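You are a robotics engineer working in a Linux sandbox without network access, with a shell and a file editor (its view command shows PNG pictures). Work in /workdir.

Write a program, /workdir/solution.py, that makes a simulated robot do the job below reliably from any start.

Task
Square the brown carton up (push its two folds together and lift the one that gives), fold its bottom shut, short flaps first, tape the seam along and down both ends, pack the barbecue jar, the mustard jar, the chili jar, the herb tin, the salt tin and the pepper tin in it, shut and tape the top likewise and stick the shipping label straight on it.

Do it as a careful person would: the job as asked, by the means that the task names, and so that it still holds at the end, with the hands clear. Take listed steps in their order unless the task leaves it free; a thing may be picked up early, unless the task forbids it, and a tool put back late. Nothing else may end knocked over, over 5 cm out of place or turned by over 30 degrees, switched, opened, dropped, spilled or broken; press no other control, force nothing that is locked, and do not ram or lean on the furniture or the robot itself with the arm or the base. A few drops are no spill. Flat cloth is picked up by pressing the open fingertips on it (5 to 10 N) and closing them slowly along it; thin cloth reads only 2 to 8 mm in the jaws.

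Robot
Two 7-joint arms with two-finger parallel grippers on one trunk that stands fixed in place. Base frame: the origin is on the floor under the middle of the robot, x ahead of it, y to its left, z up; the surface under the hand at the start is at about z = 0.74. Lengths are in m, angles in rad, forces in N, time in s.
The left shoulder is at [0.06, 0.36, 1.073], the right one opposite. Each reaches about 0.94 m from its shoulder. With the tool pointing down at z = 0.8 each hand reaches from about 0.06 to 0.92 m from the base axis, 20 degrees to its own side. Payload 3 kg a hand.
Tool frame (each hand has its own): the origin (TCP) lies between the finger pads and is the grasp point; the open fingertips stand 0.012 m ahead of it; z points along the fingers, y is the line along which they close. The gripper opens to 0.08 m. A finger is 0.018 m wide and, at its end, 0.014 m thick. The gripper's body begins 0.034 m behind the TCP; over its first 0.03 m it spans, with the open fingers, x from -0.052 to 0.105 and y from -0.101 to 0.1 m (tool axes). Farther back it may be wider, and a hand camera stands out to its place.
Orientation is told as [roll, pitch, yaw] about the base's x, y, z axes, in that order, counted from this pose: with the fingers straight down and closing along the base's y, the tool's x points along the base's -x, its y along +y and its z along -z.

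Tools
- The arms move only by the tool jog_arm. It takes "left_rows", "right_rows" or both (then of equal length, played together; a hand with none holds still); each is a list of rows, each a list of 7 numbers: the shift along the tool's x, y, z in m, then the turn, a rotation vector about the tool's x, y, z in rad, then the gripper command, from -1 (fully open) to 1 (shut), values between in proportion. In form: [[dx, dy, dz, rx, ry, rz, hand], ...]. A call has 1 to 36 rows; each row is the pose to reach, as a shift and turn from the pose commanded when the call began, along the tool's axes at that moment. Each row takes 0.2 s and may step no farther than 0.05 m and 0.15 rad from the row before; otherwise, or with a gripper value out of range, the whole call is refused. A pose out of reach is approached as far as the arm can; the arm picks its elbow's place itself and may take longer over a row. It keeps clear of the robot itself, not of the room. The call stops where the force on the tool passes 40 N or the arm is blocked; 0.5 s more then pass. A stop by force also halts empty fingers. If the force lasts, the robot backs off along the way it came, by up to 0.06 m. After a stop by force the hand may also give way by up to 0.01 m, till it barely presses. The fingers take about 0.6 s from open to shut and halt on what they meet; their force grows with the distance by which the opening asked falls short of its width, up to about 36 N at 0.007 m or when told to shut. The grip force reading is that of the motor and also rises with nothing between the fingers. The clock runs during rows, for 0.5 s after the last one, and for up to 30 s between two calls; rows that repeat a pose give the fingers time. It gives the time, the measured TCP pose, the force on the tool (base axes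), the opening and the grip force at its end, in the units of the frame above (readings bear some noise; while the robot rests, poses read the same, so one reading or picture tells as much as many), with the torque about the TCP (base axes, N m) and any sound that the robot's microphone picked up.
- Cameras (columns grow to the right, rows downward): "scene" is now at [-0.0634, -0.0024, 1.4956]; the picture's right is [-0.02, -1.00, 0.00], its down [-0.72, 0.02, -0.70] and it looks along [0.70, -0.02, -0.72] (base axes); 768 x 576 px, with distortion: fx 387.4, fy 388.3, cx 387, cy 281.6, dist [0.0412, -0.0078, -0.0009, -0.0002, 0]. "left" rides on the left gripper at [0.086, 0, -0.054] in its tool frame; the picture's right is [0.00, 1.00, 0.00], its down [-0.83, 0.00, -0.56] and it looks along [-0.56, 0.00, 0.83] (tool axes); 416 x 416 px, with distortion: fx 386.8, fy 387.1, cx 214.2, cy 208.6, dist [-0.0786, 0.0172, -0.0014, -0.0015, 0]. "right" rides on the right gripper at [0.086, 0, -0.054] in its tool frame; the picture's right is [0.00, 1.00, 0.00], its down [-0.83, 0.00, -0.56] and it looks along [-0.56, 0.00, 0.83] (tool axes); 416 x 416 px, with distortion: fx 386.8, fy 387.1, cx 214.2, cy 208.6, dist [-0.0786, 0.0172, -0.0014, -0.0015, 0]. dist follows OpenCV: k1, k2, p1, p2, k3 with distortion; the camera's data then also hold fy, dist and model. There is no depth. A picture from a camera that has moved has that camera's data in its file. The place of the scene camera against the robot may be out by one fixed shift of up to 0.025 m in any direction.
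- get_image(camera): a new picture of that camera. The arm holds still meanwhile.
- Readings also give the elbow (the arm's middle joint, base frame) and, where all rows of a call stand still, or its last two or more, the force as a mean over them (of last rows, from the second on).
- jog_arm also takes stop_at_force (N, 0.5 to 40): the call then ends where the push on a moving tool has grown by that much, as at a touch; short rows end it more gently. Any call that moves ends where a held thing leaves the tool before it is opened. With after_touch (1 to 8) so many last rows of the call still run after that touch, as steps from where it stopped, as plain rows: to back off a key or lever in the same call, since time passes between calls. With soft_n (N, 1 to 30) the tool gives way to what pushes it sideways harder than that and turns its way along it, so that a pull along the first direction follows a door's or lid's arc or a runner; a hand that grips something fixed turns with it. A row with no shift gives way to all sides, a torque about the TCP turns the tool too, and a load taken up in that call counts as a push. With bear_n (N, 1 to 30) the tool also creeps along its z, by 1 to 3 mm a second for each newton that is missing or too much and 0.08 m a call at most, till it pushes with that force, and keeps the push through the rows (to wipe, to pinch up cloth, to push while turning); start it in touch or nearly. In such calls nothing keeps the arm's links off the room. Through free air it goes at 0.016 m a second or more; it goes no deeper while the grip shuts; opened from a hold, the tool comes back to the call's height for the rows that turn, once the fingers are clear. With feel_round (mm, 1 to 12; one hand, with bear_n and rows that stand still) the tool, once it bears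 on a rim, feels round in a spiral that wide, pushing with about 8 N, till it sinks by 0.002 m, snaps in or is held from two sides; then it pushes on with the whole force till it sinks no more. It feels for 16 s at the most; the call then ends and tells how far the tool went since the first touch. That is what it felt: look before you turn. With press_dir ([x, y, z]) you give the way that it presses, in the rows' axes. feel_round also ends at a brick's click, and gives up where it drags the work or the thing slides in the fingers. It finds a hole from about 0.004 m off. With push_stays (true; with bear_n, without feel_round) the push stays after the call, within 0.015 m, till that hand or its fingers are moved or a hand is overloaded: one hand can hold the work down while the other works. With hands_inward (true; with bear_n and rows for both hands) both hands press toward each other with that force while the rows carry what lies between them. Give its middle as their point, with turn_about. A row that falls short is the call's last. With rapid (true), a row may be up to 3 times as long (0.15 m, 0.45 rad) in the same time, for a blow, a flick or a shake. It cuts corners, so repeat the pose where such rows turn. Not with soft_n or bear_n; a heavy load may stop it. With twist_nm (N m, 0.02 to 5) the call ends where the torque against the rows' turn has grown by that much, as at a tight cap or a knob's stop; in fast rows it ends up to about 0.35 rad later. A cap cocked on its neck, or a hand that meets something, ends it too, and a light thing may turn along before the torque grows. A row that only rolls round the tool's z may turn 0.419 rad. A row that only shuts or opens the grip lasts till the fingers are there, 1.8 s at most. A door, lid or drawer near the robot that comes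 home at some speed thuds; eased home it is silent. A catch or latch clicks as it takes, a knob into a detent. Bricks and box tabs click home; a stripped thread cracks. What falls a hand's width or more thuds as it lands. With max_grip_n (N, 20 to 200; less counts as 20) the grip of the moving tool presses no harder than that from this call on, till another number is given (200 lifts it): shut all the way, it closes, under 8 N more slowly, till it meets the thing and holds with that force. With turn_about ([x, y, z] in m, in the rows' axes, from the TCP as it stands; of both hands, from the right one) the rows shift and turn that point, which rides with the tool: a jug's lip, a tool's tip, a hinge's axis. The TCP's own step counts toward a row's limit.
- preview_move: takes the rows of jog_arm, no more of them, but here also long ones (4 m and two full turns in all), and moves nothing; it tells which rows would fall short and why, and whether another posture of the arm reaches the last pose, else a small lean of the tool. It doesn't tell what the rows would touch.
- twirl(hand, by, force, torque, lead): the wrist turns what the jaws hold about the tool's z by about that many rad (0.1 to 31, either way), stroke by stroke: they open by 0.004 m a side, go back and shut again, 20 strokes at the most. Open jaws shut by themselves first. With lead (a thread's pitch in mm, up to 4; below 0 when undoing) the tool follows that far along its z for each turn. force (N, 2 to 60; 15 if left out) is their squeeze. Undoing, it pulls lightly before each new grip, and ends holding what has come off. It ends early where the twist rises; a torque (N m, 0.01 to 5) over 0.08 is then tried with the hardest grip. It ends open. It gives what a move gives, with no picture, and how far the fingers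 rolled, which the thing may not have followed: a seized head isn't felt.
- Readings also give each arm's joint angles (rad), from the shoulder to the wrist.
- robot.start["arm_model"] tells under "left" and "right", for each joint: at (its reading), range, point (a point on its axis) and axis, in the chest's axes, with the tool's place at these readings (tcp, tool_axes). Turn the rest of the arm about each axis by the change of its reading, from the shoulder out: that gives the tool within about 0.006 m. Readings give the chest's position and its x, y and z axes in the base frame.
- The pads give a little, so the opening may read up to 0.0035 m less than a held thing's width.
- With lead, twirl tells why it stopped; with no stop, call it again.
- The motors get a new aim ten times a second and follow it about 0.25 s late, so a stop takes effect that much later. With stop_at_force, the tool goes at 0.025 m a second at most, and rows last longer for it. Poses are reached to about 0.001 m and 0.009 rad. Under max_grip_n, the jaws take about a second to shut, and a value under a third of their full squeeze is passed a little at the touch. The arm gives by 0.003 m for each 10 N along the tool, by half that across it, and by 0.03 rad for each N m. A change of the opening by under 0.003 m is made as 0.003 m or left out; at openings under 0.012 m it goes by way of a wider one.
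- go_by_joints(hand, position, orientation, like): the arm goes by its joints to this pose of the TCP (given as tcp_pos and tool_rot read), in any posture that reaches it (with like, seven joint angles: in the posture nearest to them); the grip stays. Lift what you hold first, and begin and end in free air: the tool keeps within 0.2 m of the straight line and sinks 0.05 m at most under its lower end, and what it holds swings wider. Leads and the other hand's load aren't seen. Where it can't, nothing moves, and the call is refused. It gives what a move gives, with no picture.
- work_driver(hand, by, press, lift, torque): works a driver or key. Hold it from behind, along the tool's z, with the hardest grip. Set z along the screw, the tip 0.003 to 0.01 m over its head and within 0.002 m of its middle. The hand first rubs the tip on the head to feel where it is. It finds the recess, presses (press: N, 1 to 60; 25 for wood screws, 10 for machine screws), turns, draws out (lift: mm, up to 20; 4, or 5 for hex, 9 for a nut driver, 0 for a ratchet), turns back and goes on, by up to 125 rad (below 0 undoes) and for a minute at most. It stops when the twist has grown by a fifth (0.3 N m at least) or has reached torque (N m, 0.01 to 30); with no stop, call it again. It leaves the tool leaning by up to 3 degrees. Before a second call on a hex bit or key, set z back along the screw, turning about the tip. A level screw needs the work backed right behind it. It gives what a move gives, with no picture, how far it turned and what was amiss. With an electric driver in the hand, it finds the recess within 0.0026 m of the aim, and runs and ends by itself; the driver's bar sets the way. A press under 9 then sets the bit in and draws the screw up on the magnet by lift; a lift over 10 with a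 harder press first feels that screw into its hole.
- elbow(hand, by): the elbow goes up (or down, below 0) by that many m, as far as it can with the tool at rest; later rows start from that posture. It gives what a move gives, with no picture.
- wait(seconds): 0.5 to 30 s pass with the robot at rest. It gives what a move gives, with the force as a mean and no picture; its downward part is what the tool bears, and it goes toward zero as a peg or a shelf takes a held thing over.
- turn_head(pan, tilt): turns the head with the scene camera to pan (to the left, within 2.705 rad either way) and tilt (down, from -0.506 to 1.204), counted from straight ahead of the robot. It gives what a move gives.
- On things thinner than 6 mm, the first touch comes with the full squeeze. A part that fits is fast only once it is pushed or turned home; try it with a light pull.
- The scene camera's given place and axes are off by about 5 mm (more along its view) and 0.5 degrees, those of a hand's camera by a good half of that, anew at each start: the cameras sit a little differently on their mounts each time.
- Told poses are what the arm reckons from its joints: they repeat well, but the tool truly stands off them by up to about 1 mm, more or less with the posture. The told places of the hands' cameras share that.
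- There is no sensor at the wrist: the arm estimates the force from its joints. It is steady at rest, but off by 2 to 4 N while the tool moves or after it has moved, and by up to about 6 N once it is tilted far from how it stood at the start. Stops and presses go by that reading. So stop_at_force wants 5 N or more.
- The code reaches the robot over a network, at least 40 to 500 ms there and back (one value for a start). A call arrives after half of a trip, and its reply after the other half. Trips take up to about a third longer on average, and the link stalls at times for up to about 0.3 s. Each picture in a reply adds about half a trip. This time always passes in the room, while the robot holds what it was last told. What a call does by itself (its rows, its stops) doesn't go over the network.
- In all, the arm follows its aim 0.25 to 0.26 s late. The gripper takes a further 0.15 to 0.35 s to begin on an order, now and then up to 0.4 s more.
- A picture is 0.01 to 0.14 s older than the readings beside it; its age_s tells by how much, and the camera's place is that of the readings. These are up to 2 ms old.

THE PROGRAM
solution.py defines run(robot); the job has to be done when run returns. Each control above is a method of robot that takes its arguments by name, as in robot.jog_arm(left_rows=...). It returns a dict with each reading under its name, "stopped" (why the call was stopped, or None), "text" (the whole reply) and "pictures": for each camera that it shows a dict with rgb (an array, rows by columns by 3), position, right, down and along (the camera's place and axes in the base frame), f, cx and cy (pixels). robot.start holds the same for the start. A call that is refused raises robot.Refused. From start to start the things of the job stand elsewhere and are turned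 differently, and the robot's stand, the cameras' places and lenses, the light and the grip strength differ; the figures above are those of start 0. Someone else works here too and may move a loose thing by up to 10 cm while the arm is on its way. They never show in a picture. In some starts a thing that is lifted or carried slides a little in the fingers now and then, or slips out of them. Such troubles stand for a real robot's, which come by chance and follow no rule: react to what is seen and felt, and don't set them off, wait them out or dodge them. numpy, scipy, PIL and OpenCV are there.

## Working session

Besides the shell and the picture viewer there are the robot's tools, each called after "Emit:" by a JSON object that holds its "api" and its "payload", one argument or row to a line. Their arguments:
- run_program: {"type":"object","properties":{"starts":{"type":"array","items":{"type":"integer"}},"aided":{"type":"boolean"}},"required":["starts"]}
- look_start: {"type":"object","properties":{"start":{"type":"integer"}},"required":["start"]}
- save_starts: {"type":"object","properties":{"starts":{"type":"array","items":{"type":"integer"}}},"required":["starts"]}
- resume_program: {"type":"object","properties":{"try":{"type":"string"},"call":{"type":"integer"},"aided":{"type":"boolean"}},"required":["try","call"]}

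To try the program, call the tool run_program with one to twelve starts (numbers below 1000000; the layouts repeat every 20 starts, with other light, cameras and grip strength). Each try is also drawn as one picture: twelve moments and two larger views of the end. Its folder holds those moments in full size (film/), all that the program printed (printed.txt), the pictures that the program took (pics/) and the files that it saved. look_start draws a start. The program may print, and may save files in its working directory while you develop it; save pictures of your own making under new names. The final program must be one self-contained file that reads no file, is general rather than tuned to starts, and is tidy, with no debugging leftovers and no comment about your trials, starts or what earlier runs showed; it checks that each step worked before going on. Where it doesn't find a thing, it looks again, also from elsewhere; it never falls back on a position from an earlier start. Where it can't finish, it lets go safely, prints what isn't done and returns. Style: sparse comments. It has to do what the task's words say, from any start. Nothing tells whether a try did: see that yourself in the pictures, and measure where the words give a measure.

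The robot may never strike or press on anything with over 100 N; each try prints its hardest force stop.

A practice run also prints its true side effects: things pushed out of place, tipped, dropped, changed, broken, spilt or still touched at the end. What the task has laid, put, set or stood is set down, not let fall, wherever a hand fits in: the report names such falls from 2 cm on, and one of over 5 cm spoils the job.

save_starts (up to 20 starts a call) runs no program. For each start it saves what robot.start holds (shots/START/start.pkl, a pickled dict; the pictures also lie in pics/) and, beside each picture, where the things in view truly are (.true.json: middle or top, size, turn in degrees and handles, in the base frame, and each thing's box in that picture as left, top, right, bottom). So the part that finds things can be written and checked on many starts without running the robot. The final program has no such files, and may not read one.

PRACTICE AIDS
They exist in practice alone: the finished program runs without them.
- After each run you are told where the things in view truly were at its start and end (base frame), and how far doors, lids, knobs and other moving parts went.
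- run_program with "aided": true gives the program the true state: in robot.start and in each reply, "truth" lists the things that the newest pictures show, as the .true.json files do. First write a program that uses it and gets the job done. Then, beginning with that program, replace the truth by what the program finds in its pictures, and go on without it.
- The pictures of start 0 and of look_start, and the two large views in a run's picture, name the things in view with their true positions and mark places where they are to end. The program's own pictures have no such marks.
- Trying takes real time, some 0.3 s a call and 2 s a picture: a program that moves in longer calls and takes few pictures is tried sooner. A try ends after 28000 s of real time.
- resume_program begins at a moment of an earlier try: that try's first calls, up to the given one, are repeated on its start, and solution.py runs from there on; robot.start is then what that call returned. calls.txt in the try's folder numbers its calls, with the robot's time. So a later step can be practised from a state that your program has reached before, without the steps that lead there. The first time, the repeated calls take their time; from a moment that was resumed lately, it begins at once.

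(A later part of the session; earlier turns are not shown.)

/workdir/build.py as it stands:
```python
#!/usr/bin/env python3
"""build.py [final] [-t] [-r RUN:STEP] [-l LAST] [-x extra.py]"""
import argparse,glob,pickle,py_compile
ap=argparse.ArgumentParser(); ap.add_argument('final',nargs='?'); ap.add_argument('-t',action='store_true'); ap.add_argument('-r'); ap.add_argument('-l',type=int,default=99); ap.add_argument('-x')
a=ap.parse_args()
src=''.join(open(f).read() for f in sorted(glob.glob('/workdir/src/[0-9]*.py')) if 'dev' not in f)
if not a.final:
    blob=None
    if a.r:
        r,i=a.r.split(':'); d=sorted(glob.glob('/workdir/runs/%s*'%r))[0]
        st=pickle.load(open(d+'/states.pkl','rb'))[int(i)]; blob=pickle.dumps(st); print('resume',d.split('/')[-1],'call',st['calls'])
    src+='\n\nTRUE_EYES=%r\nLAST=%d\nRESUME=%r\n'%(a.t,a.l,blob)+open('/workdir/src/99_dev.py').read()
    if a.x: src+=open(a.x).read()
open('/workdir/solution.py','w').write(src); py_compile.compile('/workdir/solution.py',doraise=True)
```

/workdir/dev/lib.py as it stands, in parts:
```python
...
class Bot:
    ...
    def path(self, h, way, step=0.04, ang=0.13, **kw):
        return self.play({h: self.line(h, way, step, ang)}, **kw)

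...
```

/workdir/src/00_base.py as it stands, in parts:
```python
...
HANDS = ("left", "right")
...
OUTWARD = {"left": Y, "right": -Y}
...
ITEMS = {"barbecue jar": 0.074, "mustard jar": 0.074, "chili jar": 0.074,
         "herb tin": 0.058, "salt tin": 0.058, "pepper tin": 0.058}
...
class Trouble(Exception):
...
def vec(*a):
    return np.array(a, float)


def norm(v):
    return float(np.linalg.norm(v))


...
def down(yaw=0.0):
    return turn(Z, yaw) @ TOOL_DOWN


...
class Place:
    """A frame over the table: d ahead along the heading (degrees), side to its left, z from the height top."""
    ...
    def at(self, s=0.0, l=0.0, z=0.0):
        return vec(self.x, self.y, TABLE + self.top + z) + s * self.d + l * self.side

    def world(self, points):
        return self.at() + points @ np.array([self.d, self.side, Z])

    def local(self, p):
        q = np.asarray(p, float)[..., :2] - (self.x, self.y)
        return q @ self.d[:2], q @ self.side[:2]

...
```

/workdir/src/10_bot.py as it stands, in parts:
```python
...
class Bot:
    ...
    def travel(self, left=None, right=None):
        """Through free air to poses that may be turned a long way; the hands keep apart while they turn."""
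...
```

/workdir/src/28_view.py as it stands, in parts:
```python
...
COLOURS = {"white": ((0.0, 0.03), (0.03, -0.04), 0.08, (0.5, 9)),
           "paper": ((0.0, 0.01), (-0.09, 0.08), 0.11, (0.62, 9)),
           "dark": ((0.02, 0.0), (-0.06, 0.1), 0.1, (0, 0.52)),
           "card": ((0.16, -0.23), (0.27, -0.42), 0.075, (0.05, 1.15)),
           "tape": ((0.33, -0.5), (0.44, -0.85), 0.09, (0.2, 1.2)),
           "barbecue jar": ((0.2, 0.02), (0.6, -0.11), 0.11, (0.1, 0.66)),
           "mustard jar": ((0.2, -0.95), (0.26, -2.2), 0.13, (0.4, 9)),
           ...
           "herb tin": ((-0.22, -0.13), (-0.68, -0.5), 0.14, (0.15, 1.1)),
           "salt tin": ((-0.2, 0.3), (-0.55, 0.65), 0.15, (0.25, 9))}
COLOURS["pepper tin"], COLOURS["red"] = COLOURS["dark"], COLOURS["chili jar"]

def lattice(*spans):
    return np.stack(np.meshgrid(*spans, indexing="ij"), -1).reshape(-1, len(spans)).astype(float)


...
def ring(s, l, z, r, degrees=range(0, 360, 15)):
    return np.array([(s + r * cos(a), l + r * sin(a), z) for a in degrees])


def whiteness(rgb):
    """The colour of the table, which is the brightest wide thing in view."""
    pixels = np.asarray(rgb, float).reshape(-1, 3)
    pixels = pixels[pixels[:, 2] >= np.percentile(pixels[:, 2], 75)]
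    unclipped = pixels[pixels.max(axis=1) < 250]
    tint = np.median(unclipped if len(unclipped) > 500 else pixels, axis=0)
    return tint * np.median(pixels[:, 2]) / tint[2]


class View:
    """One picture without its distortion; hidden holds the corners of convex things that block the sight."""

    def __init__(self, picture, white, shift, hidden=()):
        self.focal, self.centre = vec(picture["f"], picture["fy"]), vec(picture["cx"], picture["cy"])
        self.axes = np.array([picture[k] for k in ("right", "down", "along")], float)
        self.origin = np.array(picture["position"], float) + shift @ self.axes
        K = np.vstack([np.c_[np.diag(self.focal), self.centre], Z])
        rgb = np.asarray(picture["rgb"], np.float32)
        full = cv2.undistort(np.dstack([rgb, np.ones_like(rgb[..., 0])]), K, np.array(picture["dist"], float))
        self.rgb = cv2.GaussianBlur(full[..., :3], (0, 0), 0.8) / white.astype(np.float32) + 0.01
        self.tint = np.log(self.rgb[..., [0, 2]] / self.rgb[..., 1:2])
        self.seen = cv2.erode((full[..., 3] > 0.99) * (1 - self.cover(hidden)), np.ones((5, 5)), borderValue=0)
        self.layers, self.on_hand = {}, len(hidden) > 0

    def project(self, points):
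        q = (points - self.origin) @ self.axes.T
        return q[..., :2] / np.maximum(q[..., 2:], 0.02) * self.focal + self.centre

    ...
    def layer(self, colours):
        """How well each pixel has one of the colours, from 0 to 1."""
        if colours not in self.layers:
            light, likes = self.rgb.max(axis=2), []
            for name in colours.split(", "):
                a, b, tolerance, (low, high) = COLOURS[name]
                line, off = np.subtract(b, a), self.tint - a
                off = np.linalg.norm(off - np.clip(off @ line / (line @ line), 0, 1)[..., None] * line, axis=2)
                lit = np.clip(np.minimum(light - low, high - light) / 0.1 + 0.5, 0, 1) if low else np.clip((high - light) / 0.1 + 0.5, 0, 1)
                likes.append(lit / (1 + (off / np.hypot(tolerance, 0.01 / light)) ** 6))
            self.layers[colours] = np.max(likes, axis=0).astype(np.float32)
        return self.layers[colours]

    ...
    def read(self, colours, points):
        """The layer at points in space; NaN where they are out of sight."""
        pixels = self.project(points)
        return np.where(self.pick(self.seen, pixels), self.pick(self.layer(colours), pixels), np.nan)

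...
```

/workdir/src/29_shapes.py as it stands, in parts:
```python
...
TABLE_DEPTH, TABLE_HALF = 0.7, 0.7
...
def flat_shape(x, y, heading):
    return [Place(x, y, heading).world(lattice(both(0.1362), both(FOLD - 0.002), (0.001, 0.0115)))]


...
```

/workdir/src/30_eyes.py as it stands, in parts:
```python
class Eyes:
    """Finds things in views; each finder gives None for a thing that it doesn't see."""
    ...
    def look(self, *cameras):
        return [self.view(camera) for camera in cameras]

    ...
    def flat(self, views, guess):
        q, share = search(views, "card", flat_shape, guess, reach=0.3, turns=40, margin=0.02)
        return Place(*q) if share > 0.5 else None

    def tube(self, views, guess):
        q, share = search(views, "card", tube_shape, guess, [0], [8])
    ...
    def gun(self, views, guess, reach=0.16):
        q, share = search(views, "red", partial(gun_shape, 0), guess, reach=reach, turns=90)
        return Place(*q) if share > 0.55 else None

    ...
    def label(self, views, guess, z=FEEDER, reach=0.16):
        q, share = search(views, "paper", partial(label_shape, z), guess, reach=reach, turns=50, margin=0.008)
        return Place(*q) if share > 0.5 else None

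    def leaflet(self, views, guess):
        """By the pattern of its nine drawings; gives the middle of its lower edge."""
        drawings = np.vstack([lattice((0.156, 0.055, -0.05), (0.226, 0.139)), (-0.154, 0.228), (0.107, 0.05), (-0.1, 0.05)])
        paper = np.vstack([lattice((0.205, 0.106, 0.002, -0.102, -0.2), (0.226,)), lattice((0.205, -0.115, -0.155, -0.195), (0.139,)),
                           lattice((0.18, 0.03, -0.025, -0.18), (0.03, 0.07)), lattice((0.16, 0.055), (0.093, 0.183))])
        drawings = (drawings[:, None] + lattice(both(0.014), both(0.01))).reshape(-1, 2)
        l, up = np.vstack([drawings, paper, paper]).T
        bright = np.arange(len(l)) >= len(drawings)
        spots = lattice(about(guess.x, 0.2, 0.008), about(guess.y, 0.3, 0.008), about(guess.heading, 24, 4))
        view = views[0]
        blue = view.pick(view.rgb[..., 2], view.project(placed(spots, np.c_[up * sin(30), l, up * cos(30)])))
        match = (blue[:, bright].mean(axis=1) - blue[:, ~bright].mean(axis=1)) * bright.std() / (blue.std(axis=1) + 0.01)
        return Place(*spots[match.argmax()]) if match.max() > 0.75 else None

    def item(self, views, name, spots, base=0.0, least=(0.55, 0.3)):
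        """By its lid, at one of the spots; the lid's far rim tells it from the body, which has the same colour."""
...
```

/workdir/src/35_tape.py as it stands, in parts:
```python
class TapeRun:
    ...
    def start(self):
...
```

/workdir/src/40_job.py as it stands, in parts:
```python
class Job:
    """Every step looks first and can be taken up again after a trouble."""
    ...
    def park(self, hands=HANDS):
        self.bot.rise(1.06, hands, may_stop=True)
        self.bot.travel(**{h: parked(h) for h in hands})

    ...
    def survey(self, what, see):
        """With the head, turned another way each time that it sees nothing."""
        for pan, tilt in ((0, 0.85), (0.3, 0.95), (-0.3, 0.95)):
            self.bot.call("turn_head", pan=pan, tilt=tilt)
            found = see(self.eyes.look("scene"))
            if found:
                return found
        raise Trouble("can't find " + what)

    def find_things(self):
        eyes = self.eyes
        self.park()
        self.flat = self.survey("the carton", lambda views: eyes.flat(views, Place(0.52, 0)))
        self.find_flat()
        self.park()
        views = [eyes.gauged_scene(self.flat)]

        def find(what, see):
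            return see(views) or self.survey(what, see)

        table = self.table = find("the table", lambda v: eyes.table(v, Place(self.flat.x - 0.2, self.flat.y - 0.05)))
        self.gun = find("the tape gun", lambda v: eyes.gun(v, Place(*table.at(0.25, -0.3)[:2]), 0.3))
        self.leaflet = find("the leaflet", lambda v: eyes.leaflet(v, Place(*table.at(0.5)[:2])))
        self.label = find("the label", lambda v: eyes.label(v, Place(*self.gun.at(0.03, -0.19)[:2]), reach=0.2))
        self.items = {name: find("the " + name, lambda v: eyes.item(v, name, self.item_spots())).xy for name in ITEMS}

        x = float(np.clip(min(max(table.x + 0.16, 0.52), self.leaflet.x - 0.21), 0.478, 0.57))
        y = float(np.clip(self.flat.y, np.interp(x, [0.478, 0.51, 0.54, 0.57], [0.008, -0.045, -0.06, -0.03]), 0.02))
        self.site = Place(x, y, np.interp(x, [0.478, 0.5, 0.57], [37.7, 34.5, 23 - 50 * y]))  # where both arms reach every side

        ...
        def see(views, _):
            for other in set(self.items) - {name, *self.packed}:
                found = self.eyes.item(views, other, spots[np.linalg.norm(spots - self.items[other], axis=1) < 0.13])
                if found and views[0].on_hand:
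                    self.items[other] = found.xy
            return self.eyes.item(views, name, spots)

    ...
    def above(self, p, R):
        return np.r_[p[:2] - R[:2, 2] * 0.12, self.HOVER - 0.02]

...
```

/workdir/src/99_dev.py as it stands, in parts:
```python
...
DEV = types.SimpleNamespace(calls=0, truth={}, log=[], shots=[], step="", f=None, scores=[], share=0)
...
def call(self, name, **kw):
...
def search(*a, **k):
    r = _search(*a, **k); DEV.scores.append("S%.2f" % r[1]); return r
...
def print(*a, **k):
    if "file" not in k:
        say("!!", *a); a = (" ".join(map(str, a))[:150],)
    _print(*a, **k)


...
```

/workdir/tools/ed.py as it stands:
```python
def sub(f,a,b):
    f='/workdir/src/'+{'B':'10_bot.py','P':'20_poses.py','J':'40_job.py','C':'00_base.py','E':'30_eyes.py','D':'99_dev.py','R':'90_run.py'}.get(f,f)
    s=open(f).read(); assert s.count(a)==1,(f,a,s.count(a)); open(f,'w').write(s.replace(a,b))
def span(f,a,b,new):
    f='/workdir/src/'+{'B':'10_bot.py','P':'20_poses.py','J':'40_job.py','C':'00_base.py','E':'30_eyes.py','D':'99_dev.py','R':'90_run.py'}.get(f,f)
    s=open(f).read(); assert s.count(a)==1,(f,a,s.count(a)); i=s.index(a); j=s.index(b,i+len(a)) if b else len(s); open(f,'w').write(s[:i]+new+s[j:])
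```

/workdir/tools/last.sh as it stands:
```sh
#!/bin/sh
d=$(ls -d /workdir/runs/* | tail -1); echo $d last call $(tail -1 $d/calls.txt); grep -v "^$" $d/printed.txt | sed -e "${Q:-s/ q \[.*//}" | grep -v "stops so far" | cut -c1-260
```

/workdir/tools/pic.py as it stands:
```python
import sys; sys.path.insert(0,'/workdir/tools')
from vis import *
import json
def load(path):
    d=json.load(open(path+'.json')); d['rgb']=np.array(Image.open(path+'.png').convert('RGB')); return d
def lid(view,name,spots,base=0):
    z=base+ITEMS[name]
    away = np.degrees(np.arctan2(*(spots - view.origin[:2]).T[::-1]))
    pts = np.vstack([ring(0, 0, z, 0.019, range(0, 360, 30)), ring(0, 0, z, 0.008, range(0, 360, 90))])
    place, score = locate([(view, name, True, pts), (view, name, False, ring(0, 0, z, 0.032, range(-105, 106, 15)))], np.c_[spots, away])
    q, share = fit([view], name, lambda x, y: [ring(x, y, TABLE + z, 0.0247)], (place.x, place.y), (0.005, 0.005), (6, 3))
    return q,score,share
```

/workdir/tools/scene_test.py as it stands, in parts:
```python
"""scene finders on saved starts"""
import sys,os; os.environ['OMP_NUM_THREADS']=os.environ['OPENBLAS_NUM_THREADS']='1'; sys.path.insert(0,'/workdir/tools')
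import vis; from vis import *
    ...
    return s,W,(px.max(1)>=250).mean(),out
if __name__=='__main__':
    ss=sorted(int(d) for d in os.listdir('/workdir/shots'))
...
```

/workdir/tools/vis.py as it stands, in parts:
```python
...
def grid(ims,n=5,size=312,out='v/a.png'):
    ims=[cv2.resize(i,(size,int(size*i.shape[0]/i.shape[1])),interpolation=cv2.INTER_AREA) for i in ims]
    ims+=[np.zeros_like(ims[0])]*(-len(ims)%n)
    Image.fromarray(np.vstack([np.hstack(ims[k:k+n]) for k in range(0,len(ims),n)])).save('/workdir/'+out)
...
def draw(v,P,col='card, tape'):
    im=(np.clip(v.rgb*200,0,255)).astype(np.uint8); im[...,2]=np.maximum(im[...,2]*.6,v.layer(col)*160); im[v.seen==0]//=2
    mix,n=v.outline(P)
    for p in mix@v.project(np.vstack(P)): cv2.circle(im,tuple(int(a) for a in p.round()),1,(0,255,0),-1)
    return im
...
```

```bash
cd /workdir && cat tools/ed.py && cat > tools/scene_runs.py <<'EOF'
"""scores of the scene finders on the parked-hands picture of earlier runs"""
import sys,os,re; os.environ['OMP_NUM_THREADS']=os.environ['OPENBLAS_NUM_THREADS']='1'; sys.path.insert(0,'/workdir/tools')
import vis; from vis import *
from pic import load
from multiprocessing import Pool
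cv2.setNumThreads(1)
src=open('/workdir/src/30_eyes.py').read().replace('return Place(*spots[match.argmax()]) if','LM.append(match.max()); return Place(*spots[match.argmax()]) if')
vis.LM=[]; exec(src,vis.__dict__)
def one(run):
    fs=sorted(glob.glob(run+'/pics/*_scene.png'))[1:3]
    first,pic=(load(f[:-4]) for f in fs); W=vis.whiteness(first['rgb']); E=vis.Eyes(None)
    sc=[]; sh=[]; l0,f0=vis.locate,vis.fit
    def spy(*a,**k):
        r=l0(*a,**k); sc.append(r[1]); return r
    def spy2(*a,**k):
        r=f0(*a,**k); sh.append(r[1]); return r
    s0=vis.search
    def spy3(*a,**k):
        r=s0(*a,**k); sh.append(r[1]); return r
    vis.locate,vis.fit,vis.search=spy,spy2,spy3
    out={}
    try:
        v=[vis.View(pic,W,np.zeros(3))]
        flat=E.flat(v,Place(0.52,0)); out['flat']=sh[-1],0,flat.xy
        table=E.table(v,Place(flat.x-0.2,flat.y-0.05)); out['table']=sh[-1],0,table.xy
        g=E.gun(v,Place(*table.at(0.25,-0.3)[:2]),0.3); out['gun']=sh[-1],0,g.xy
        f=E.leaflet(v,Place(*table.at(0.5)[:2])); out['leaflet']=vis.LM[-1],0,f and f.xy
        f=E.label(v,Place(*g.at(0.03,-0.19)[:2]),reach=0.2); out['label']=sh[-1],0,f and f.xy
        spots=table.world(lattice(np.arange(0,TABLE_DEPTH,0.005),np.arange(-0.3,TABLE_HALF,0.005),[0]))[:,:2]; spots=spots[g.local(spots)[1]>0.1]
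        for n in ITEMS:
            f=E.item(v,n,spots,least=(0,-1)); out[n]=sh[-1],sc[-1],f.xy
    except AttributeError as e:
        print(run,'failed after',list(out))
    vis.locate,vis.fit,vis.search=l0,f0,s0
    return run,W,out
if __name__=='__main__':
    runs={}
    for r in sorted(glob.glob('/workdir/runs/*')):
        fs=sorted(glob.glob(r+'/pics/*_scene.png'))
        if int(os.path.basename(r)[:3])>=62 and len(fs)>2 and int(os.path.basename(fs[2])[:3])<45 and 'turn_head' in open(r+'/calls.txt').read()[:3000]: runs[r.split('start')[1]]=r
    R=Pool(2).map(one,list(runs.values())); pickle.dump(R,open(sys.argv[1],'wb')); print(len(R))
    for k in R[0][2]:
        a=sorted((o[k][0],o[k][1],r[-7:]) for r,_,o in R if k in o)
        print('%-13s'%k,'share',' '.join('%.2f(%s)'%(x[0],x[2].split('t')[-1]) for x in a[:4]),'med %.2f'%a[len(a)//2][0],end='')
        a.sort(key=lambda x:x[1]); print(' | score',' '.join('%.2f(%s)'%(x[1],x[2].split('t')[-1]) for x in a[:4]),'med %.2f'%a[len(a)//2][1])
EOF
time python3 tools/scene_runs.py v/before.pkl
```

```text
def sub(f,a,b):
    f='/workdir/src/'+{'B':'10_bot.py','P':'20_poses.py','J':'40_job.py','C':'00_base.py','E':'30_eyes.py','D':'99_dev.py','R':'90_run.py'}.get(f,f)
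    s=open(f).read(); assert s.count(a)==1,(f,a,s.count(a)); open(f,'w').write(s.replace(a,b))
def span(f,a,b,new):
    f='/workdir/src/'+{'B':'10_bot.py','P':'20_poses.py','J':'40_job.py','C':'00_base.py','E':'30_eyes.py','D':'99_dev.py','R':'90_run.py'}.get(f,f)
    s=open(f).read(); assert s.count(a)==1,(f,a,s.count(a)); i=s.index(a); j=s.index(b,i+len(a)) if b else len(s); open(f,'w').write(s[:i]+new+s[j:])
85
flat          share 0.54(48) 0.57(49) 0.60(68) 0.60(23) med 0.79 | score 0.00(48) 0.00(49) 0.00(68) 0.00(23) med 0.00
table         share 0.36(9) 0.38(91) 0.38(17) 0.38(11) med 0.46 | score 0.00(9) 0.00(91) 0.00(17) 0.00(11) med 0.00
gun           share 0.83(32) 0.83(53) 0.85(55) 0.86(4) med 0.94 | score 0.00(32) 0.00(53) 0.00(55) 0.00(4) med 0.00
leaflet       share 0.89(7) 0.89(100) 0.89(104) 0.89(21) med 0.90 | score 0.00(7) 0.00(100) 0.00(104) 0.00(21) med 0.00
label         share 0.60(49) 0.68(17) 0.68(12) 0.69(77) med 0.91 | score 0.00(49) 0.00(17) 0.00(12) 0.00(77) med 0.00
barbecue jar  share 0.67(59) 0.67(24) 0.67(39) 0.67(48) med 0.75 | score 0.86(66) 0.87(16) 0.88(26) 0.88(106) med 0.99
mustard jar   share 0.50(53) 0.62(2) 0.67(69) 0.67(102) med 0.75 | score 0.83(107) 0.89(7) 0.91(61) 0.93(21) med 1.00
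chili jar     share 0.67(46) 0.67(54) 0.67(66) 0.67(26) med 0.71 | score 0.96(46) 0.96(50) 0.96(107) 0.98(61) med 1.00
herb tin      share 0.67(26) 0.67(73) 0.67(25) 0.67(66) med 0.71 | score 0.54(107) 0.93(13) 0.93(20) 0.94(53) med 0.96
salt tin      share 0.67(77) 0.67(42) 0.67(40) 0.67(27) med 0.71 | score 0.99(13) 0.99(53) 0.99(19) 0.99(2) med 0.99
pepper tin    share 0.67(91) 0.67(110) 0.67(71) 0.67(59) med 0.71 | score 0.35(107) 0.95(69) 0.97(13) 0.98(24) med 1.00
real	0m55.151s
user	1m32.852s
sys	0m11.411s
```

```bash
cd /workdir && cat > /tmp/w.py <<'EOF'
import sys; sys.path.insert(0,'/workdir/tools')
from pic import *
def w2(rgb):
    pixels = np.asarray(rgb, float).reshape(-1, 3)
    unclipped = pixels[pixels.max(axis=1) < 250]
    tint = np.median(unclipped[unclipped[:, 2] >= np.percentile(unclipped[:, 2], 75)], axis=0)
    return tint * np.percentile(pixels[:, 2], 87.5) / tint[2]
for f in ['runs/095_start107/pics/010_scene','runs/095_start107/pics/027_scene','runs/095_start107/pics/019_left','runs/095_start107/pics/020_right','runs/095_start100/pics/010_scene','shots/7/pics/000_scene','shots/1042/pics/000_scene','shots/1041/pics/000_scene']:
    p=load(f); print(f,whiteness(p['rgb']),w2(p['rgb']),(p['rgb'].max(2)>=250).mean())
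import collections
D=collections.defaultdict(list)
for r in glob.glob('runs/0[6-9]*'):
    for c in ('left','right','scene'):
        fs=sorted(glob.glob(r+'/pics/*_%s.png'%c))
        if len(fs)>1:
            rgb=np.array(Image.open(fs[1]).convert('RGB')); a,b=whiteness(rgb),w2(rgb); D[c].append((np.abs(np.log(a/b)).max(),(rgb.max(2)>=250).mean(),a[1],r[-7:]))
for c,a in D.items():
    a.sort(reverse=True); print(c,len(a),['%.3f clip%.2f %d %s'%x for x in a[:8]], 'white range',np.percentile([x[2] for x in a],[0,5,50,95,100]))
EOF
python3 /tmp/w.py
```

```text
runs/095_start107/pics/010_scene [255. 255. 242.] [300.098 276.197 243.   ] 0.4300198025173611
runs/095_start107/pics/027_scene [255. 255. 243.] [299.696 277.152 244.   ] 0.43458613642939814
runs/095_start107/pics/019_left [210. 199. 174.] [211.207 200.144 175.   ] 0.00024847448224852073
runs/095_start107/pics/020_right [206. 191. 162.] [206. 191. 162.] 0.0
runs/095_start100/pics/010_scene [197. 188. 175.] [198.126 189.074 176.   ] 0.0010556821469907408
shots/7/pics/000_scene [255. 255. 254.] [277.541 266.39  254.   ] 0.3352005570023148
shots/1042/pics/000_scene [149. 138. 120.] [149. 138. 120.] 0.0
shots/1041/pics/000_scene [252.048 232.905 201.   ] [252.342 232.679 201.   ] 0.10448992693865741
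left 115 ['0.103 clip0.00 129 _start7', '0.088 clip0.28 252 start91', '0.025 clip0.00 110 _start7', '0.007 clip0.12 225 start23', '0.007 clip0.00 168 tart109', '0.007 clip0.00 166 start18', '0.007 clip0.00 177 start52', '0.007 clip0.00 177 start52'] white range [110.    158.4   196.    225.398 252.   ]
right 120 ['0.220 clip0.40 255 tart105', '0.012 clip0.00 119 start17', '0.011 clip0.00 128 start13', '0.008 clip0.15 223 start43', '0.008 clip0.15 223 start43', '0.007 clip0.00 178 start15', '0.006 clip0.00 181 start41', '0.006 clip0.00 181 start41'] white range [119.   157.85 199.5  226.2  255.  ]
scene 105 ['0.163 clip0.43 255 tart107', '0.052 clip0.31 256 _start7', '0.012 clip0.00 188 start16', '0.011 clip0.02 221 tart102', '0.010 clip0.07 235 start22', '0.010 clip0.07 235 start22', '0.010 clip0.02 233 start71', '0.009 clip0.04 211 start13'] white range [158.    175.6   204.    232.206 256.386]
```

```bash
cd /workdir && cat > /tmp/e.py <<'EOF'
import sys; sys.path.insert(0,'/workdir/tools')
from ed import *
V='28_view.py'
span(V,'''    pixels = pixels[pixels[:, 2] >= np.percentile(pixels[:, 2], 75)]''','\n\nclass View','''    unclipped = pixels[pixels.max(axis=1) < 250]
    tint = np.median(unclipped[unclipped[:, 2] >= np.percentile(unclipped[:, 2], 75)], axis=0)
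    return tint * np.percentile(pixels[:, 2], 87) / tint[2]
''')
sub(V,'''        self.seen = cv2''','''        self.lost_red = 0.15 * (full[..., 0] > 248)
        self.seen = cv2''')
sub(V,'''                off = np.linalg.norm(off - np.clip(off @ line / (line @ line), 0, 1)[..., None] * line, axis=2)
''','''                red, blue = (off - np.clip(off @ line / (line @ line), 0, 1)[..., None] * line).transpose(2, 0, 1)
                off = np.hypot(red - np.clip(red, -self.lost_red, 0), blue)
''')
sub(V,'''((0.2, 0.02), (0.6, -0.11), 0.11,''','''((0.2, 0.02), (0.6, -0.15), 0.12,''')
sub(V,'''(0.25, 9))}
COLOURS["pepper tin"], COLOURS["red"] = COLOURS["dark"], COLOURS["chili jar"]''','''(0.25, 9)),
           "pepper tin": ((0.05, -0.04), (-0.06, 0.1), 0.105, (0, 0.52))}
COLOURS["red"] = COLOURS["chili jar"]''')
EOF
python3 /tmp/e.py && python3 tools/scene_runs.py v/after.pkl && python3 tools/scene_test.py | grep -v "^[0-9]* \[[0-9. ]*\] clip [0-9.]* $" | grep "jar\|tin"
```

```text
85
flat          share 0.53(48) 0.57(49) 0.60(68) 0.60(23) med 0.79 | score 0.00(48) 0.00(49) 0.00(68) 0.00(23) med 0.00
table         share 0.36(9) 0.38(91) 0.38(37) 0.38(17) med 0.46 | score 0.00(9) 0.00(91) 0.00(37) 0.00(17) med 0.00
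gun           share 0.83(32) 0.83(53) 0.85(49) 0.85(55) med 0.94 | score 0.00(32) 0.00(53) 0.00(49) 0.00(55) med 0.00
leaflet       share 0.89(7) 0.89(100) 0.89(107) 0.89(104) med 0.90 | score 0.00(7) 0.00(100) 0.00(107) 0.00(104) med 0.00
label         share 0.60(49) 0.68(17) 0.68(12) 0.69(77) med 0.91 | score 0.00(49) 0.00(17) 0.00(12) 0.00(77) med 0.00
barbecue jar  share 0.67(59) 0.67(39) 0.67(25) 0.67(4) med 0.71 | score 0.86(106) 0.87(26) 0.88(66) 0.88(46) med 1.00
mustard jar   share 0.62(2) 0.67(69) 0.67(102) 0.67(9) med 0.75 | score 0.91(61) 0.93(21) 0.93(4) 0.94(75) med 1.00
chili jar     share 0.67(46) 0.67(54) 0.67(66) 0.67(12) med 0.71 | score 0.96(46) 0.96(50) 0.98(61) 0.98(4) med 1.00
herb tin      share 0.67(107) 0.67(26) 0.67(73) 0.67(25) med 0.71 | score 0.93(107) 0.93(13) 0.93(20) 0.94(69) med 0.96
salt tin      share 0.67(7) 0.67(53) 0.67(77) 0.67(42) med 0.71 | score 0.94(107) 0.98(7) 0.99(13) 0.99(53) med 0.99
pepper tin    share 0.67(91) 0.67(71) 0.67(43) 0.67(59) med 0.71 | score 0.96(20) 0.96(100) 1.00(69) 1.00(91) med 1.00
7 [278. 266. 254.] clip 0.34 pepper tin e192 sh0.58 sc0.80
1003 [225. 218. 195.] clip 0.02 pepper tin e395 sh0.71 sc0.80
1024 [199. 192. 180.] clip 0.00 chili jar e26 sh0.46 sc0.62
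1042 [148. 137. 119.] clip 0.00 barbecue jar e6 sh0.83 sc0.59
1047 [245. 231. 208.] clip 0.08 pepper tin e183 sh0.58 sc0.80
```

```bash
cd /workdir && cat > /tmp/w.py <<'EOF'
import sys; sys.path.insert(0,'/workdir/tools')
from pic import *
ims=[]
for s in ('48','49'):
    r=sorted(glob.glob('runs/*_start'+s))[-1]; fs=sorted(glob.glob(r+'/pics/*_scene.png'))[1:3]
    p=load(fs[0][:-4]); v=View(p,whiteness(p['rgb']),np.zeros(3))
    q,sh=search([v],'card',flat_shape,Place(0.52,0),reach=0.3,turns=40,margin=0.02); print(r,q,sh)
    c=v.project(vec(q[0],q[1],0.74)).astype(int); im=draw(v,flat_shape(*q),'card')
    ims+=[im[c[1]-90:c[1]+90,c[0]-140:c[0]+140],p['rgb'][c[1]-90:c[1]+90,c[0]-140:c[0]+140]]
S,T=start(1042); p=S['pictures']['scene']; v=View(p,whiteness(p['rgb']),np.zeros(3)); c=v.project(vec(*T['barbecue jar']['centre'])).astype(int)
ims+=[a[c[1]-45:c[1]+45,c[0]-70:c[0]+70] for a in (draw(v,[ring(*T['barbecue jar']['centre'][:2],0.814,0.025)],'barbecue jar'),np.asarray(p['rgb']))]
grid(ims,2,560)
EOF
python3 /tmp/w.py
```

```text
runs/094_start48 [ 0.483 -0.098 11.478] 0.5288461538461539
runs/075_start49 [  0.451  -0.175 -10.874] 0.5575221238938053
```

View /workdir/v/a.png

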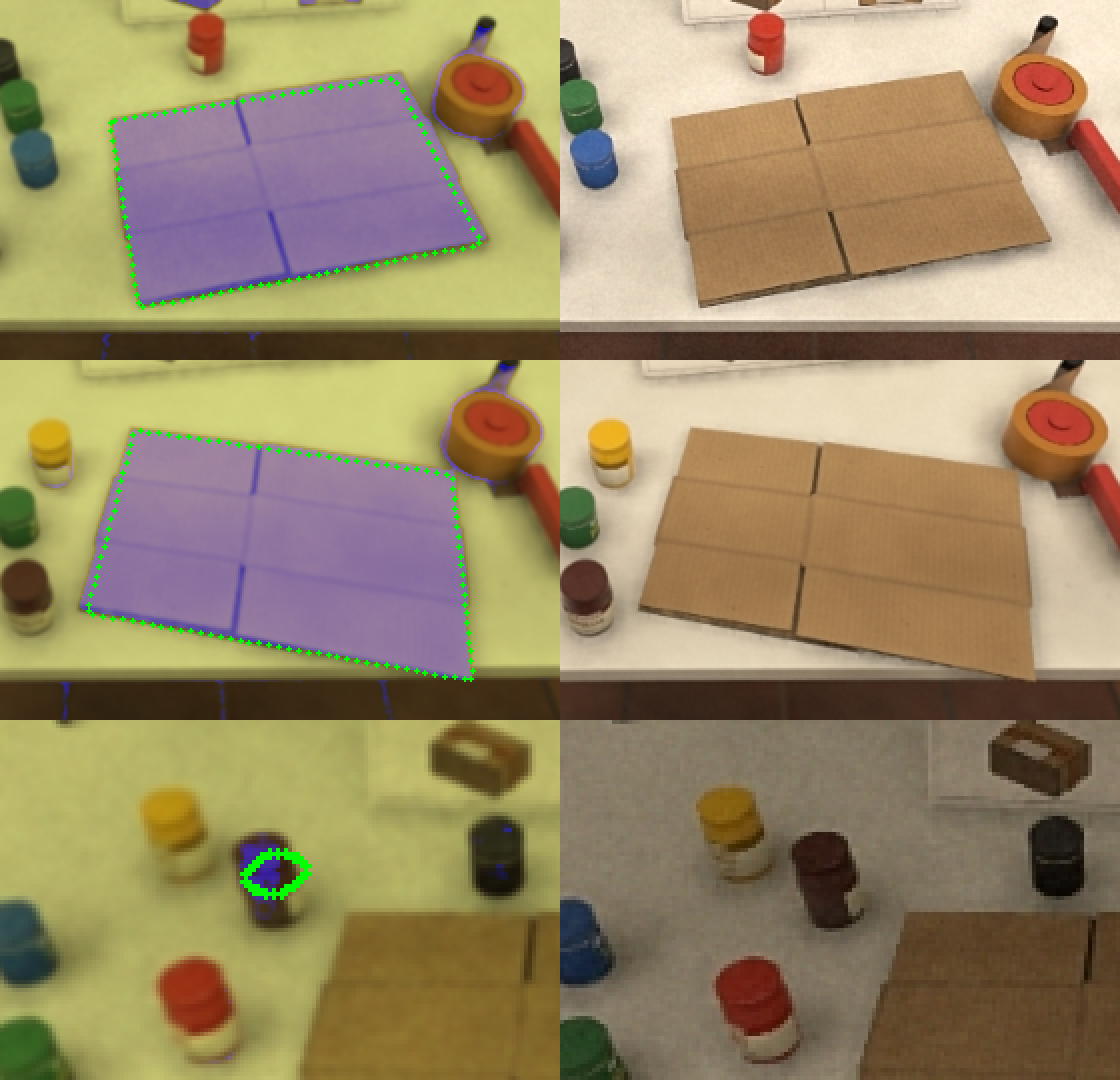

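View /workdir/shots/1042/pics/000_scene.png

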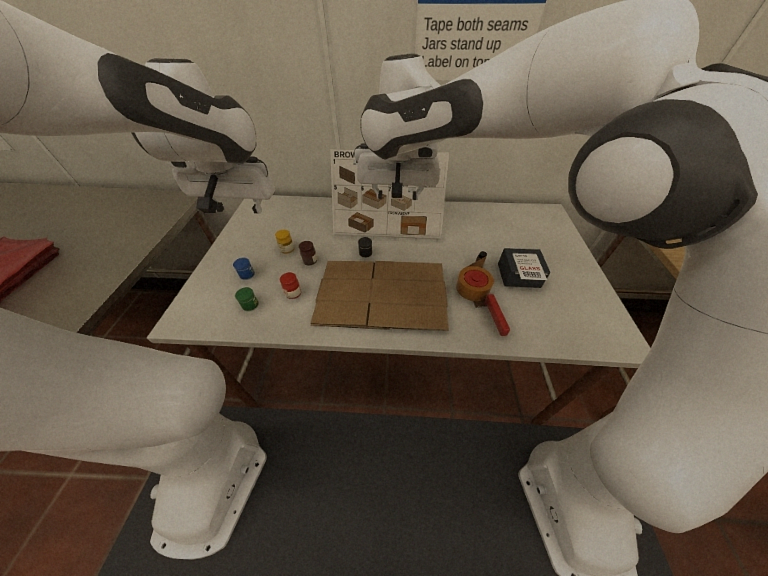

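```bash
cd /workdir && cat > /tmp/e.py <<'EOF'
import sys; sys.path.insert(0,'/workdir/tools')
from ed import *
span('J','''        """With the head, turned another way each time that it sees nothing."""''','''    def find_things''','''        """With the head, turned another way each time that it sees nothing; then with each hand from above."""
        for pan, tilt in ((0, 0.85), (0.3, 0.95), (-0.3, 0.95)):
            self.bot.call("turn_head", pan=pan, tilt=tilt)
            found = see(self.eyes.look("scene"))
            if found:
                return found
        self.bot.call("turn_head", pan=0, tilt=0.85)
        for hand, y in product(HANDS, (0.42, 0.1)):
            self.bot.travel(**{hand: (vec(0.32, 0, 1.13) + OUTWARD[hand] * y, down())})
            found = see(self.eyes.look(hand))
            self.park([hand])
            if found:
                return found
        raise Trouble("can't find " + what)

''')
sub('E','''        return Place(*q) if share > 0.5 else None

    def tube''','''        return Place(*q) if share > (0.5 if views[0].on_hand else 0.35) else None

    def tube''')
EOF
python3 /tmp/e.py && cat > /tmp/x.py <<'EOF'

_survey, _ft = Job.survey, Job.find_things
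def blind(kind):
    plain = getattr(Eyes, kind)
    def f(self, views, *a, **k):
        if DEV.step == "find the things" and not views[0].on_hand and BLIND[0]:
            return None
        return plain(self, views, *a, **k)
    setattr(Eyes, kind, f)
BLIND = [True]
for kind in ("flat", "gun", "label", "item"):
    blind(kind)
EOF
./build.py -l 1 -x /tmp/x.py
```

```text
(no output)
```

Emit:
{"api": "run_program", "payload": {
  "starts": [107,1042,49,13],
  "aided": true
}}

```text
start 107: the program ran to its end; ended at 284 s after 230 calls; force stops 0; side effects: none; picture: runs/099_start107/film.png
truly, at the start (base frame, m): brown carton middle [0.635, 0.035, 0.742], turned -90.0 degrees; barbecue jar middle [0.475, 0.208, 0.777], turned 119.0 degrees; brown carton inside top [0.59, 0.035, 0.828], turned -90.0 degrees; mustard jar middle [0.526, 0.408, 0.777], turned 84.0 degrees; chili jar middle [0.788, 0.212, 0.777], turned 157.0 degrees; herb tin middle [0.491, 0.33, 0.769], turned 177.0 degrees; salt tin middle [0.621, 0.337, 0.769], turned -174.0 degrees; pepper tin middle [0.824, 0.04, 0.769], turned -138.0 degrees; shipping label middle [0.71, -0.51, 0.815], turned -90.0 degrees; brown carton back bottom flap middle [0.541, -0.135, 0.752], turned to 0.0 degrees (shut 90.0, open 0.0); brown carton right bottom flap middle [0.545, -0.17, 0.745], turned to -0.0 degrees (shut 90.0, open 0.0); brown carton back wall middle [0.635, -0.135, 0.752], turned to 178.0 degrees (shut 90.0, open 0.0); brown carton front bottom flap middle [0.541, 0.035, 0.742], turned to 0.0 degrees (shut 90.0, open 0.0); brown carton left bottom flap middle [0.545, 0.07, 0.749], turned to 0.0 degrees (shut 90.0, open 0.0); brown carton left wall middle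 [0.635, 0.07, 0.749], turned to 2.0 degrees (shut 90.0, open 0.0); brown carton back top flap middle [0.729, -0.135, 0.752], turned to 0.0 degrees (shut 90.0, open 0.0)
truly, at the end (base frame, m): barbecue jar middle [0.624, 0.438, 0.777], turned 117.0 degrees; brown carton inside top [0.59, 0.035, 0.828], turned -90.0 degrees; mustard jar middle [0.526, 0.408, 0.777], turned 84.0 degrees; chili jar middle [0.783, 0.248, 0.777], turned 160.0 degrees; herb tin middle [0.491, 0.33, 0.769], turned 177.0 degrees; salt tin middle [0.643, 0.34, 0.769], turned -174.0 degrees; pepper tin middle [0.795, 0.348, 0.769], turned -136.0 degrees; shipping label middle [0.71, -0.51, 0.815], turned -90.0 degrees; brown carton left top flap middle [0.725, 0.07, 0.749], turned to 0.0 degrees (shut 90.0, open 0.0); brown carton left wall middle [0.635, 0.07, 0.749], turned to 2.0 degrees (shut 90.0, open 0.0); brown carton front top flap middle [0.729, 0.035, 0.742], turned to 0.0 degrees (shut 90.0, open 0.0); brown carton left bottom flap middle [0.545, 0.07, 0.749], turned to 0.0 degrees (shut 90.0, open 0.0)
truly, parts that move: brown carton back bottom flap turns from 90 (shut) to 0 (open) degrees: 0 at the start, 0 to 0 on the way, 0 at the end; brown carton right bottom flap turns from 90 (shut) to 0 (open) degrees: -0 at the start, -0 to -0 on the way, -0 at the end; brown carton back wall turns from 90 (shut) to 0 (open) degrees: 178 at the start, 178 to 178 on the way, 178 at the end; brown carton front bottom flap turns from 90 (shut) to 0 (open) degrees: 0 at the start, 0 to 0 on the way, 0 at the end; brown carton left bottom flap turns from 90 (shut) to 0 (open) degrees: 0 at the start, 0 to 0 on the way, 0 at the end; brown carton left wall turns from 90 (shut) to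 0 (open) degrees: 2 at the start, 2 to 2 on the way, 2 at the end; brown carton back top flap turns from 90 (shut) to 0 (open) degrees: 0 at the start, 0 to 0 on the way, 0 at the end; brown carton left top flap turns from 90 (shut) to 0 (open) degrees: 0 at the start, 0 to 0 on the way, 0 at the end
END clear the work place

start 1042: the program ran to its end; ended at 262 s after 223 calls; force stops 0; side effects: none; picture: runs/099_start1042/film.png
truly, at the start (base frame, m): brown carton middle [0.535, 0.135, 0.742], turned -90.0 degrees; barbecue jar middle [0.67, 0.317, 0.777], turned 88.0 degrees; brown carton inside top [0.49, 0.135, 0.828], turned -90.0 degrees; mustard jar middle [0.725, 0.414, 0.777], turned -127.0 degrees; chili jar middle [0.518, 0.335, 0.777], turned -136.0 degrees; herb tin middle [0.463, 0.454, 0.769], turned 24.0 degrees; salt tin middle [0.589, 0.512, 0.769], turned 24.0 degrees; pepper tin middle [0.72, 0.122, 0.769], turned 31.0 degrees; shipping label middle [0.61, -0.41, 0.815], turned -90.0 degrees; brown carton back top flap middle [0.629, -0.035, 0.752], turned to 0.0 degrees (shut 90.0, open 0.0); brown carton back wall middle [0.535, -0.035, 0.752], turned to 178.0 degrees (shut 90.0, open 0.0); brown carton front top flap middle [0.629, 0.135, 0.742], turned to 0.0 degrees (shut 90.0, open 0.0); brown carton left top flap middle [0.625, 0.17, 0.749], turned to 0.0 degrees (shut 90.0, open 0.0); brown carton back bottom flap middle [0.441, -0.035, 0.752], turned to 0.0 degrees (shut 90.0, open 0.0); brown carton left wall middle [0.535, 0.17, 0.749], turned to 2.0 degrees (shut 90.0, open 0.0); leaflet middle [0.914, 0.05, 0.873], turned -90.0 degrees
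truly, at the end (base frame, m): barbecue jar middle [0.724, 0.31, 0.777], turned 88.0 degrees; brown carton inside top [0.49, 0.135, 0.828], turned -90.0 degrees; mustard jar middle [0.725, 0.414, 0.777], turned -127.0 degrees; chili jar middle [0.594, 0.41, 0.777], turned -137.0 degrees; herb tin middle [0.443, 0.452, 0.769], turned 24.0 degrees; salt tin middle [0.589, 0.512, 0.769], turned 24.0 degrees; pepper tin middle [0.753, 0.19, 0.769], turned 27.0 degrees; shipping label middle [0.61, -0.41, 0.815], turned -90.0 degrees; brown carton left top flap middle [0.625, 0.17, 0.749], turned to 0.0 degrees (shut 90.0, open 0.0); leaflet middle [0.914, 0.05, 0.873], turned -90.0 degrees; brown carton front top flap middle [0.629, 0.135, 0.742], turned to 0.0 degrees (shut 90.0, open 0.0); brown carton left wall middle [0.535, 0.17, 0.749], turned to 2.0 degrees (shut 90.0, open 0.0); brown carton back top flap middle [0.629, -0.035, 0.752], turned to 0.0 degrees (shut 90.0, open 0.0); brown carton right top flap middle [0.625, -0.07, 0.745], turned to -0.0 degrees (shut 90.0, open 0.0); brown carton left bottom flap middle [0.445, 0.17, 0.749], turned to 0.0 degrees (shut 90.0, open 0.0); brown carton back wall middle [0.535, -0.035, 0.752], turned to 178.0 degrees (shut 90.0, open 0.0)
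truly, parts that move: brown carton back top flap turns from 90 (shut) to 0 (open) degrees: 0 at the start, 0 to 0 on the way, 0 at the end; brown carton back wall turns from 90 (shut) to 0 (open) degrees: 178 at the start, 178 to 178 on the way, 178 at the end; brown carton front top flap turns from 90 (shut) to 0 (open) degrees: 0 at the start, 0 to 0 on the way, 0 at the end; brown carton left top flap turns from 90 (shut) to 0 (open) degrees: 0 at the start, 0 to 0 on the way, 0 at the end; brown carton back bottom flap turns from 90 (shut) to 0 (open) degrees: 0 at the start, 0 to 0 on the way, 0 at the end; brown carton left wall turns from 90 (shut) to 0 (open) degrees: 2 at the start, 2 to 2 on the way, 2 at the end; brown carton left bottom flap turns from 90 (shut) to 0 (open) degrees: 0 at the start, 0 to 0 on the way, 0 at the end; brown carton front bottom flap turns from 90 (shut) to 0 (open) degrees: 0 at the start, 0 to 0 on the way, 0 at the end
END clear the work place

start 49: the program ran to its end; ended at 942 s after 838 calls; force stops 0; side effects: none; picture: runs/099_start49/film.png
truly, at the start (base frame, m): barbecue jar middle [0.346, 0.117, 0.777], turned -92.0 degrees; brown carton inside top [0.416, -0.066, 0.828], turned -102.0 degrees; mustard jar middle [0.543, 0.105, 0.777], turned -172.0 degrees; chili jar middle [0.432, 0.271, 0.777], turned -162.0 degrees; herb tin middle [0.453, 0.141, 0.769], turned 4.0 degrees; salt tin middle [0.535, 0.269, 0.769], turned 177.0 degrees; pepper tin middle [0.612, 0.3, 0.769], turned 110.0 degrees; shipping label middle [0.446, -0.664, 0.815], turned -80.0 degrees; leaflet middle [0.826, -0.122, 0.873], turned -84.0 degrees; brown carton back top flap middle [0.515, -0.262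, 0.752], turned to 0.0 degrees (shut 90.0, open 0.0); brown carton front top flap middle [0.551, -0.096, 0.742], turned to 0.0 degrees (shut 90.0, open 0.0); brown carton left top flap middle [0.555, -0.061, 0.749], turned to 0.0 degrees (shut 90.0, open 0.0); red tape gun middle [0.537, -0.446, 0.769], turned 4.0 degrees; brown carton back wall middle [0.424, -0.242, 0.752], turned to 178.0 degrees (shut 90.0, open 0.0); brown carton left wall middle [0.467, -0.042, 0.749], turned to 2.0 degrees (shut 90.0, open 0.0); brown carton back bottom flap middle [0.332, -0.222, 0.752], turned to 0.0 degrees (shut 90.0, open 0.0)
truly, at the end (base frame, m): barbecue jar middle [0.346, 0.117, 0.777], turned -92.0 degrees; brown carton inside top [0.416, -0.066, 0.828], turned -102.0 degrees; mustard jar middle [0.543, 0.105, 0.777], turned -172.0 degrees; chili jar middle [0.432, 0.271, 0.777], turned -162.0 degrees; herb tin middle [0.453, 0.141, 0.769], turned 4.0 degrees; salt tin middle [0.535, 0.269, 0.769], turned 177.0 degrees; pepper tin middle [0.612, 0.3, 0.769], turned 110.0 degrees; shipping label middle [0.446, -0.664, 0.815], turned -80.0 degrees
truly, parts that move: brown carton back top flap turns from 90 (shut) to 0 (open) degrees: 0 at the start, 0 to 0 on the way, 0 at the end; brown carton front top flap turns from 90 (shut) to 0 (open) degrees: 0 at the start, 0 to 0 on the way, 0 at the end; brown carton left top flap turns from 90 (shut) to 0 (open) degrees: 0 at the start, 0 to 0 on the way, 0 at the end; brown carton back wall turns from 90 (shut) to 0 (open) degrees: 178 at the start, 178 to 178 on the way, 178 at the end; brown carton left wall turns from 90 (shut) to 0 (open) degrees: 2 at the start, 2 to 2 on the way, 2 at the end; brown carton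 back bottom flap turns from 90 (shut) to 0 (open) degrees: 0 at the start, 0 to 0 on the way, 0 at the end; brown carton left bottom flap turns from 90 (shut) to 0 (open) degrees: 0 at the start, 0 to 0 on the way, 0 at the end; brown carton front bottom flap turns from 90 (shut) to 0 (open) degrees: 0 at the start, 0 to 0 on the way, 0 at the end
find the things: can't find the label
find the things: can't find the label
find the things: can't find the label
find the things: can't find the label
find the things: can't find the label
find the things: can't find the label
find the things: can't find the label
find the things: can't find the label
FAILED in find the things Trouble('gave up')

start 13: the program ran to its end; ended at 269 s after 240 calls; force stops 0; side effects: none; picture: runs/099_start13/film.png
truly, at the start (base frame, m): brown carton middle [0.535, 0.035, 0.742], turned -90.0 degrees; barbecue jar middle [0.431, 0.277, 0.777], turned -120.0 degrees; brown carton inside top [0.49, 0.035, 0.828], turned -90.0 degrees; mustard jar middle [0.53, 0.225, 0.777], turned -69.0 degrees; chili jar middle [0.545, 0.374, 0.777], turned -21.0 degrees; herb tin middle [0.649, 0.406, 0.769], turned 134.0 degrees; salt tin middle [0.711, 0.189, 0.769], turned -16.0 degrees; pepper tin middle [0.705, 0.038, 0.769], turned -180.0 degrees; shipping label middle [0.61, -0.51, 0.815], turned -90.0 degrees; brown carton back wall middle [0.535, -0.135, 0.752], turned to 178.0 degrees (shut 90.0, open 0.0); brown carton back top flap middle [0.629, -0.135, 0.752], turned to 0.0 degrees (shut 90.0, open 0.0); brown carton back bottom flap middle [0.441, -0.135, 0.752], turned to 0.0 degrees (shut 90.0, open 0.0); red tape gun middle [0.534, -0.361, 0.769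], turned 10.0 degrees; brown carton front top flap middle [0.629, 0.035, 0.742], turned to 0.0 degrees (shut 90.0, open 0.0); brown carton left wall middle [0.535, 0.07, 0.749], turned to 2.0 degrees (shut 90.0, open 0.0); brown carton front bottom flap middle [0.441, 0.035, 0.742], turned to 0.0 degrees (shut 90.0, open 0.0)
truly, at the end (base frame, m): barbecue jar middle [0.435, 0.314, 0.777], turned -124.0 degrees; brown carton inside top [0.49, 0.035, 0.828], turned -90.0 degrees; mustard jar middle [0.676, 0.295, 0.777], turned -69.0 degrees; chili jar middle [0.545, 0.374, 0.777], turned -21.0 degrees; herb tin middle [0.649, 0.406, 0.769], turned 134.0 degrees; salt tin middle [0.725, 0.185, 0.769], turned -16.0 degrees; pepper tin middle [0.784, 0.266, 0.769], turned 180.0 degrees; shipping label middle [0.61, -0.51, 0.815], turned -90.0 degrees; brown carton left top flap middle [0.625, 0.07, 0.749], turned to 0.0 degrees (shut 90.0, open 0.0); brown carton front top flap middle [0.629, 0.035, 0.742], turned to 0.0 degrees (shut 90.0, open 0.0); leaflet middle [0.914, -0.05, 0.873], turned -90.0 degrees; brown carton left wall middle [0.535, 0.07, 0.749], turned to 2.0 degrees (shut 90.0, open 0.0); brown carton left bottom flap middle [0.445, 0.07, 0.749], turned to 0.0 degrees (shut 90.0, open 0.0)
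truly, parts that move: brown carton back wall turns from 90 (shut) to 0 (open) degrees: 178 at the start, 178 to 178 on the way, 178 at the end; brown carton back top flap turns from 90 (shut) to 0 (open) degrees: 0 at the start, 0 to 0 on the way, 0 at the end; brown carton back bottom flap turns from 90 (shut) to 0 (open) degrees: 0 at the start, 0 to 0 on the way, 0 at the end; brown carton front top flap turns from 90 (shut) to 0 (open) degrees: 0 at the start, 0 to 0 on the way, 0 at the end; brown carton left wall turns from 90 (shut) to 0 (open) degrees: 2 at the start, 2 to 2 on the way, 2 at the end; brown carton front bottom flap turns from 90 (shut) to 0 (open) degrees: 0 at the start, 0 to 0 on the way, 0 at the end; brown carton left bottom flap turns from 90 (shut) to 0 (open) degrees: 0 at the start, 0 to 0 on the way, 0 at the end; brown carton left top flap turns from 90 (shut) to 0 (open) degrees: 0 at the start, 0 to 0 on the way, 0 at the end
END clear the work place
```

```bash
cd /workdir && python3 -c "
import sys; sys.path.insert(0,'tools')
from ed import *
sub('J','product(HANDS, (0.42, 0.1))','product(HANDS, (0.36, 0.1, 0.62))')
" && ./build.py && grep -h "BAD" runs/099*/log.txt | cut -c1-140 | head
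```

```text
   see label  [ 0.704 -0.51  -0.044] L0.93 S0.95 0.95 err 5 mm -0.0 deg BAD
   see item salt tin [0.702 0.191 0.   ] L0.63 0.35 err 9 mm 0.0 deg BAD
```

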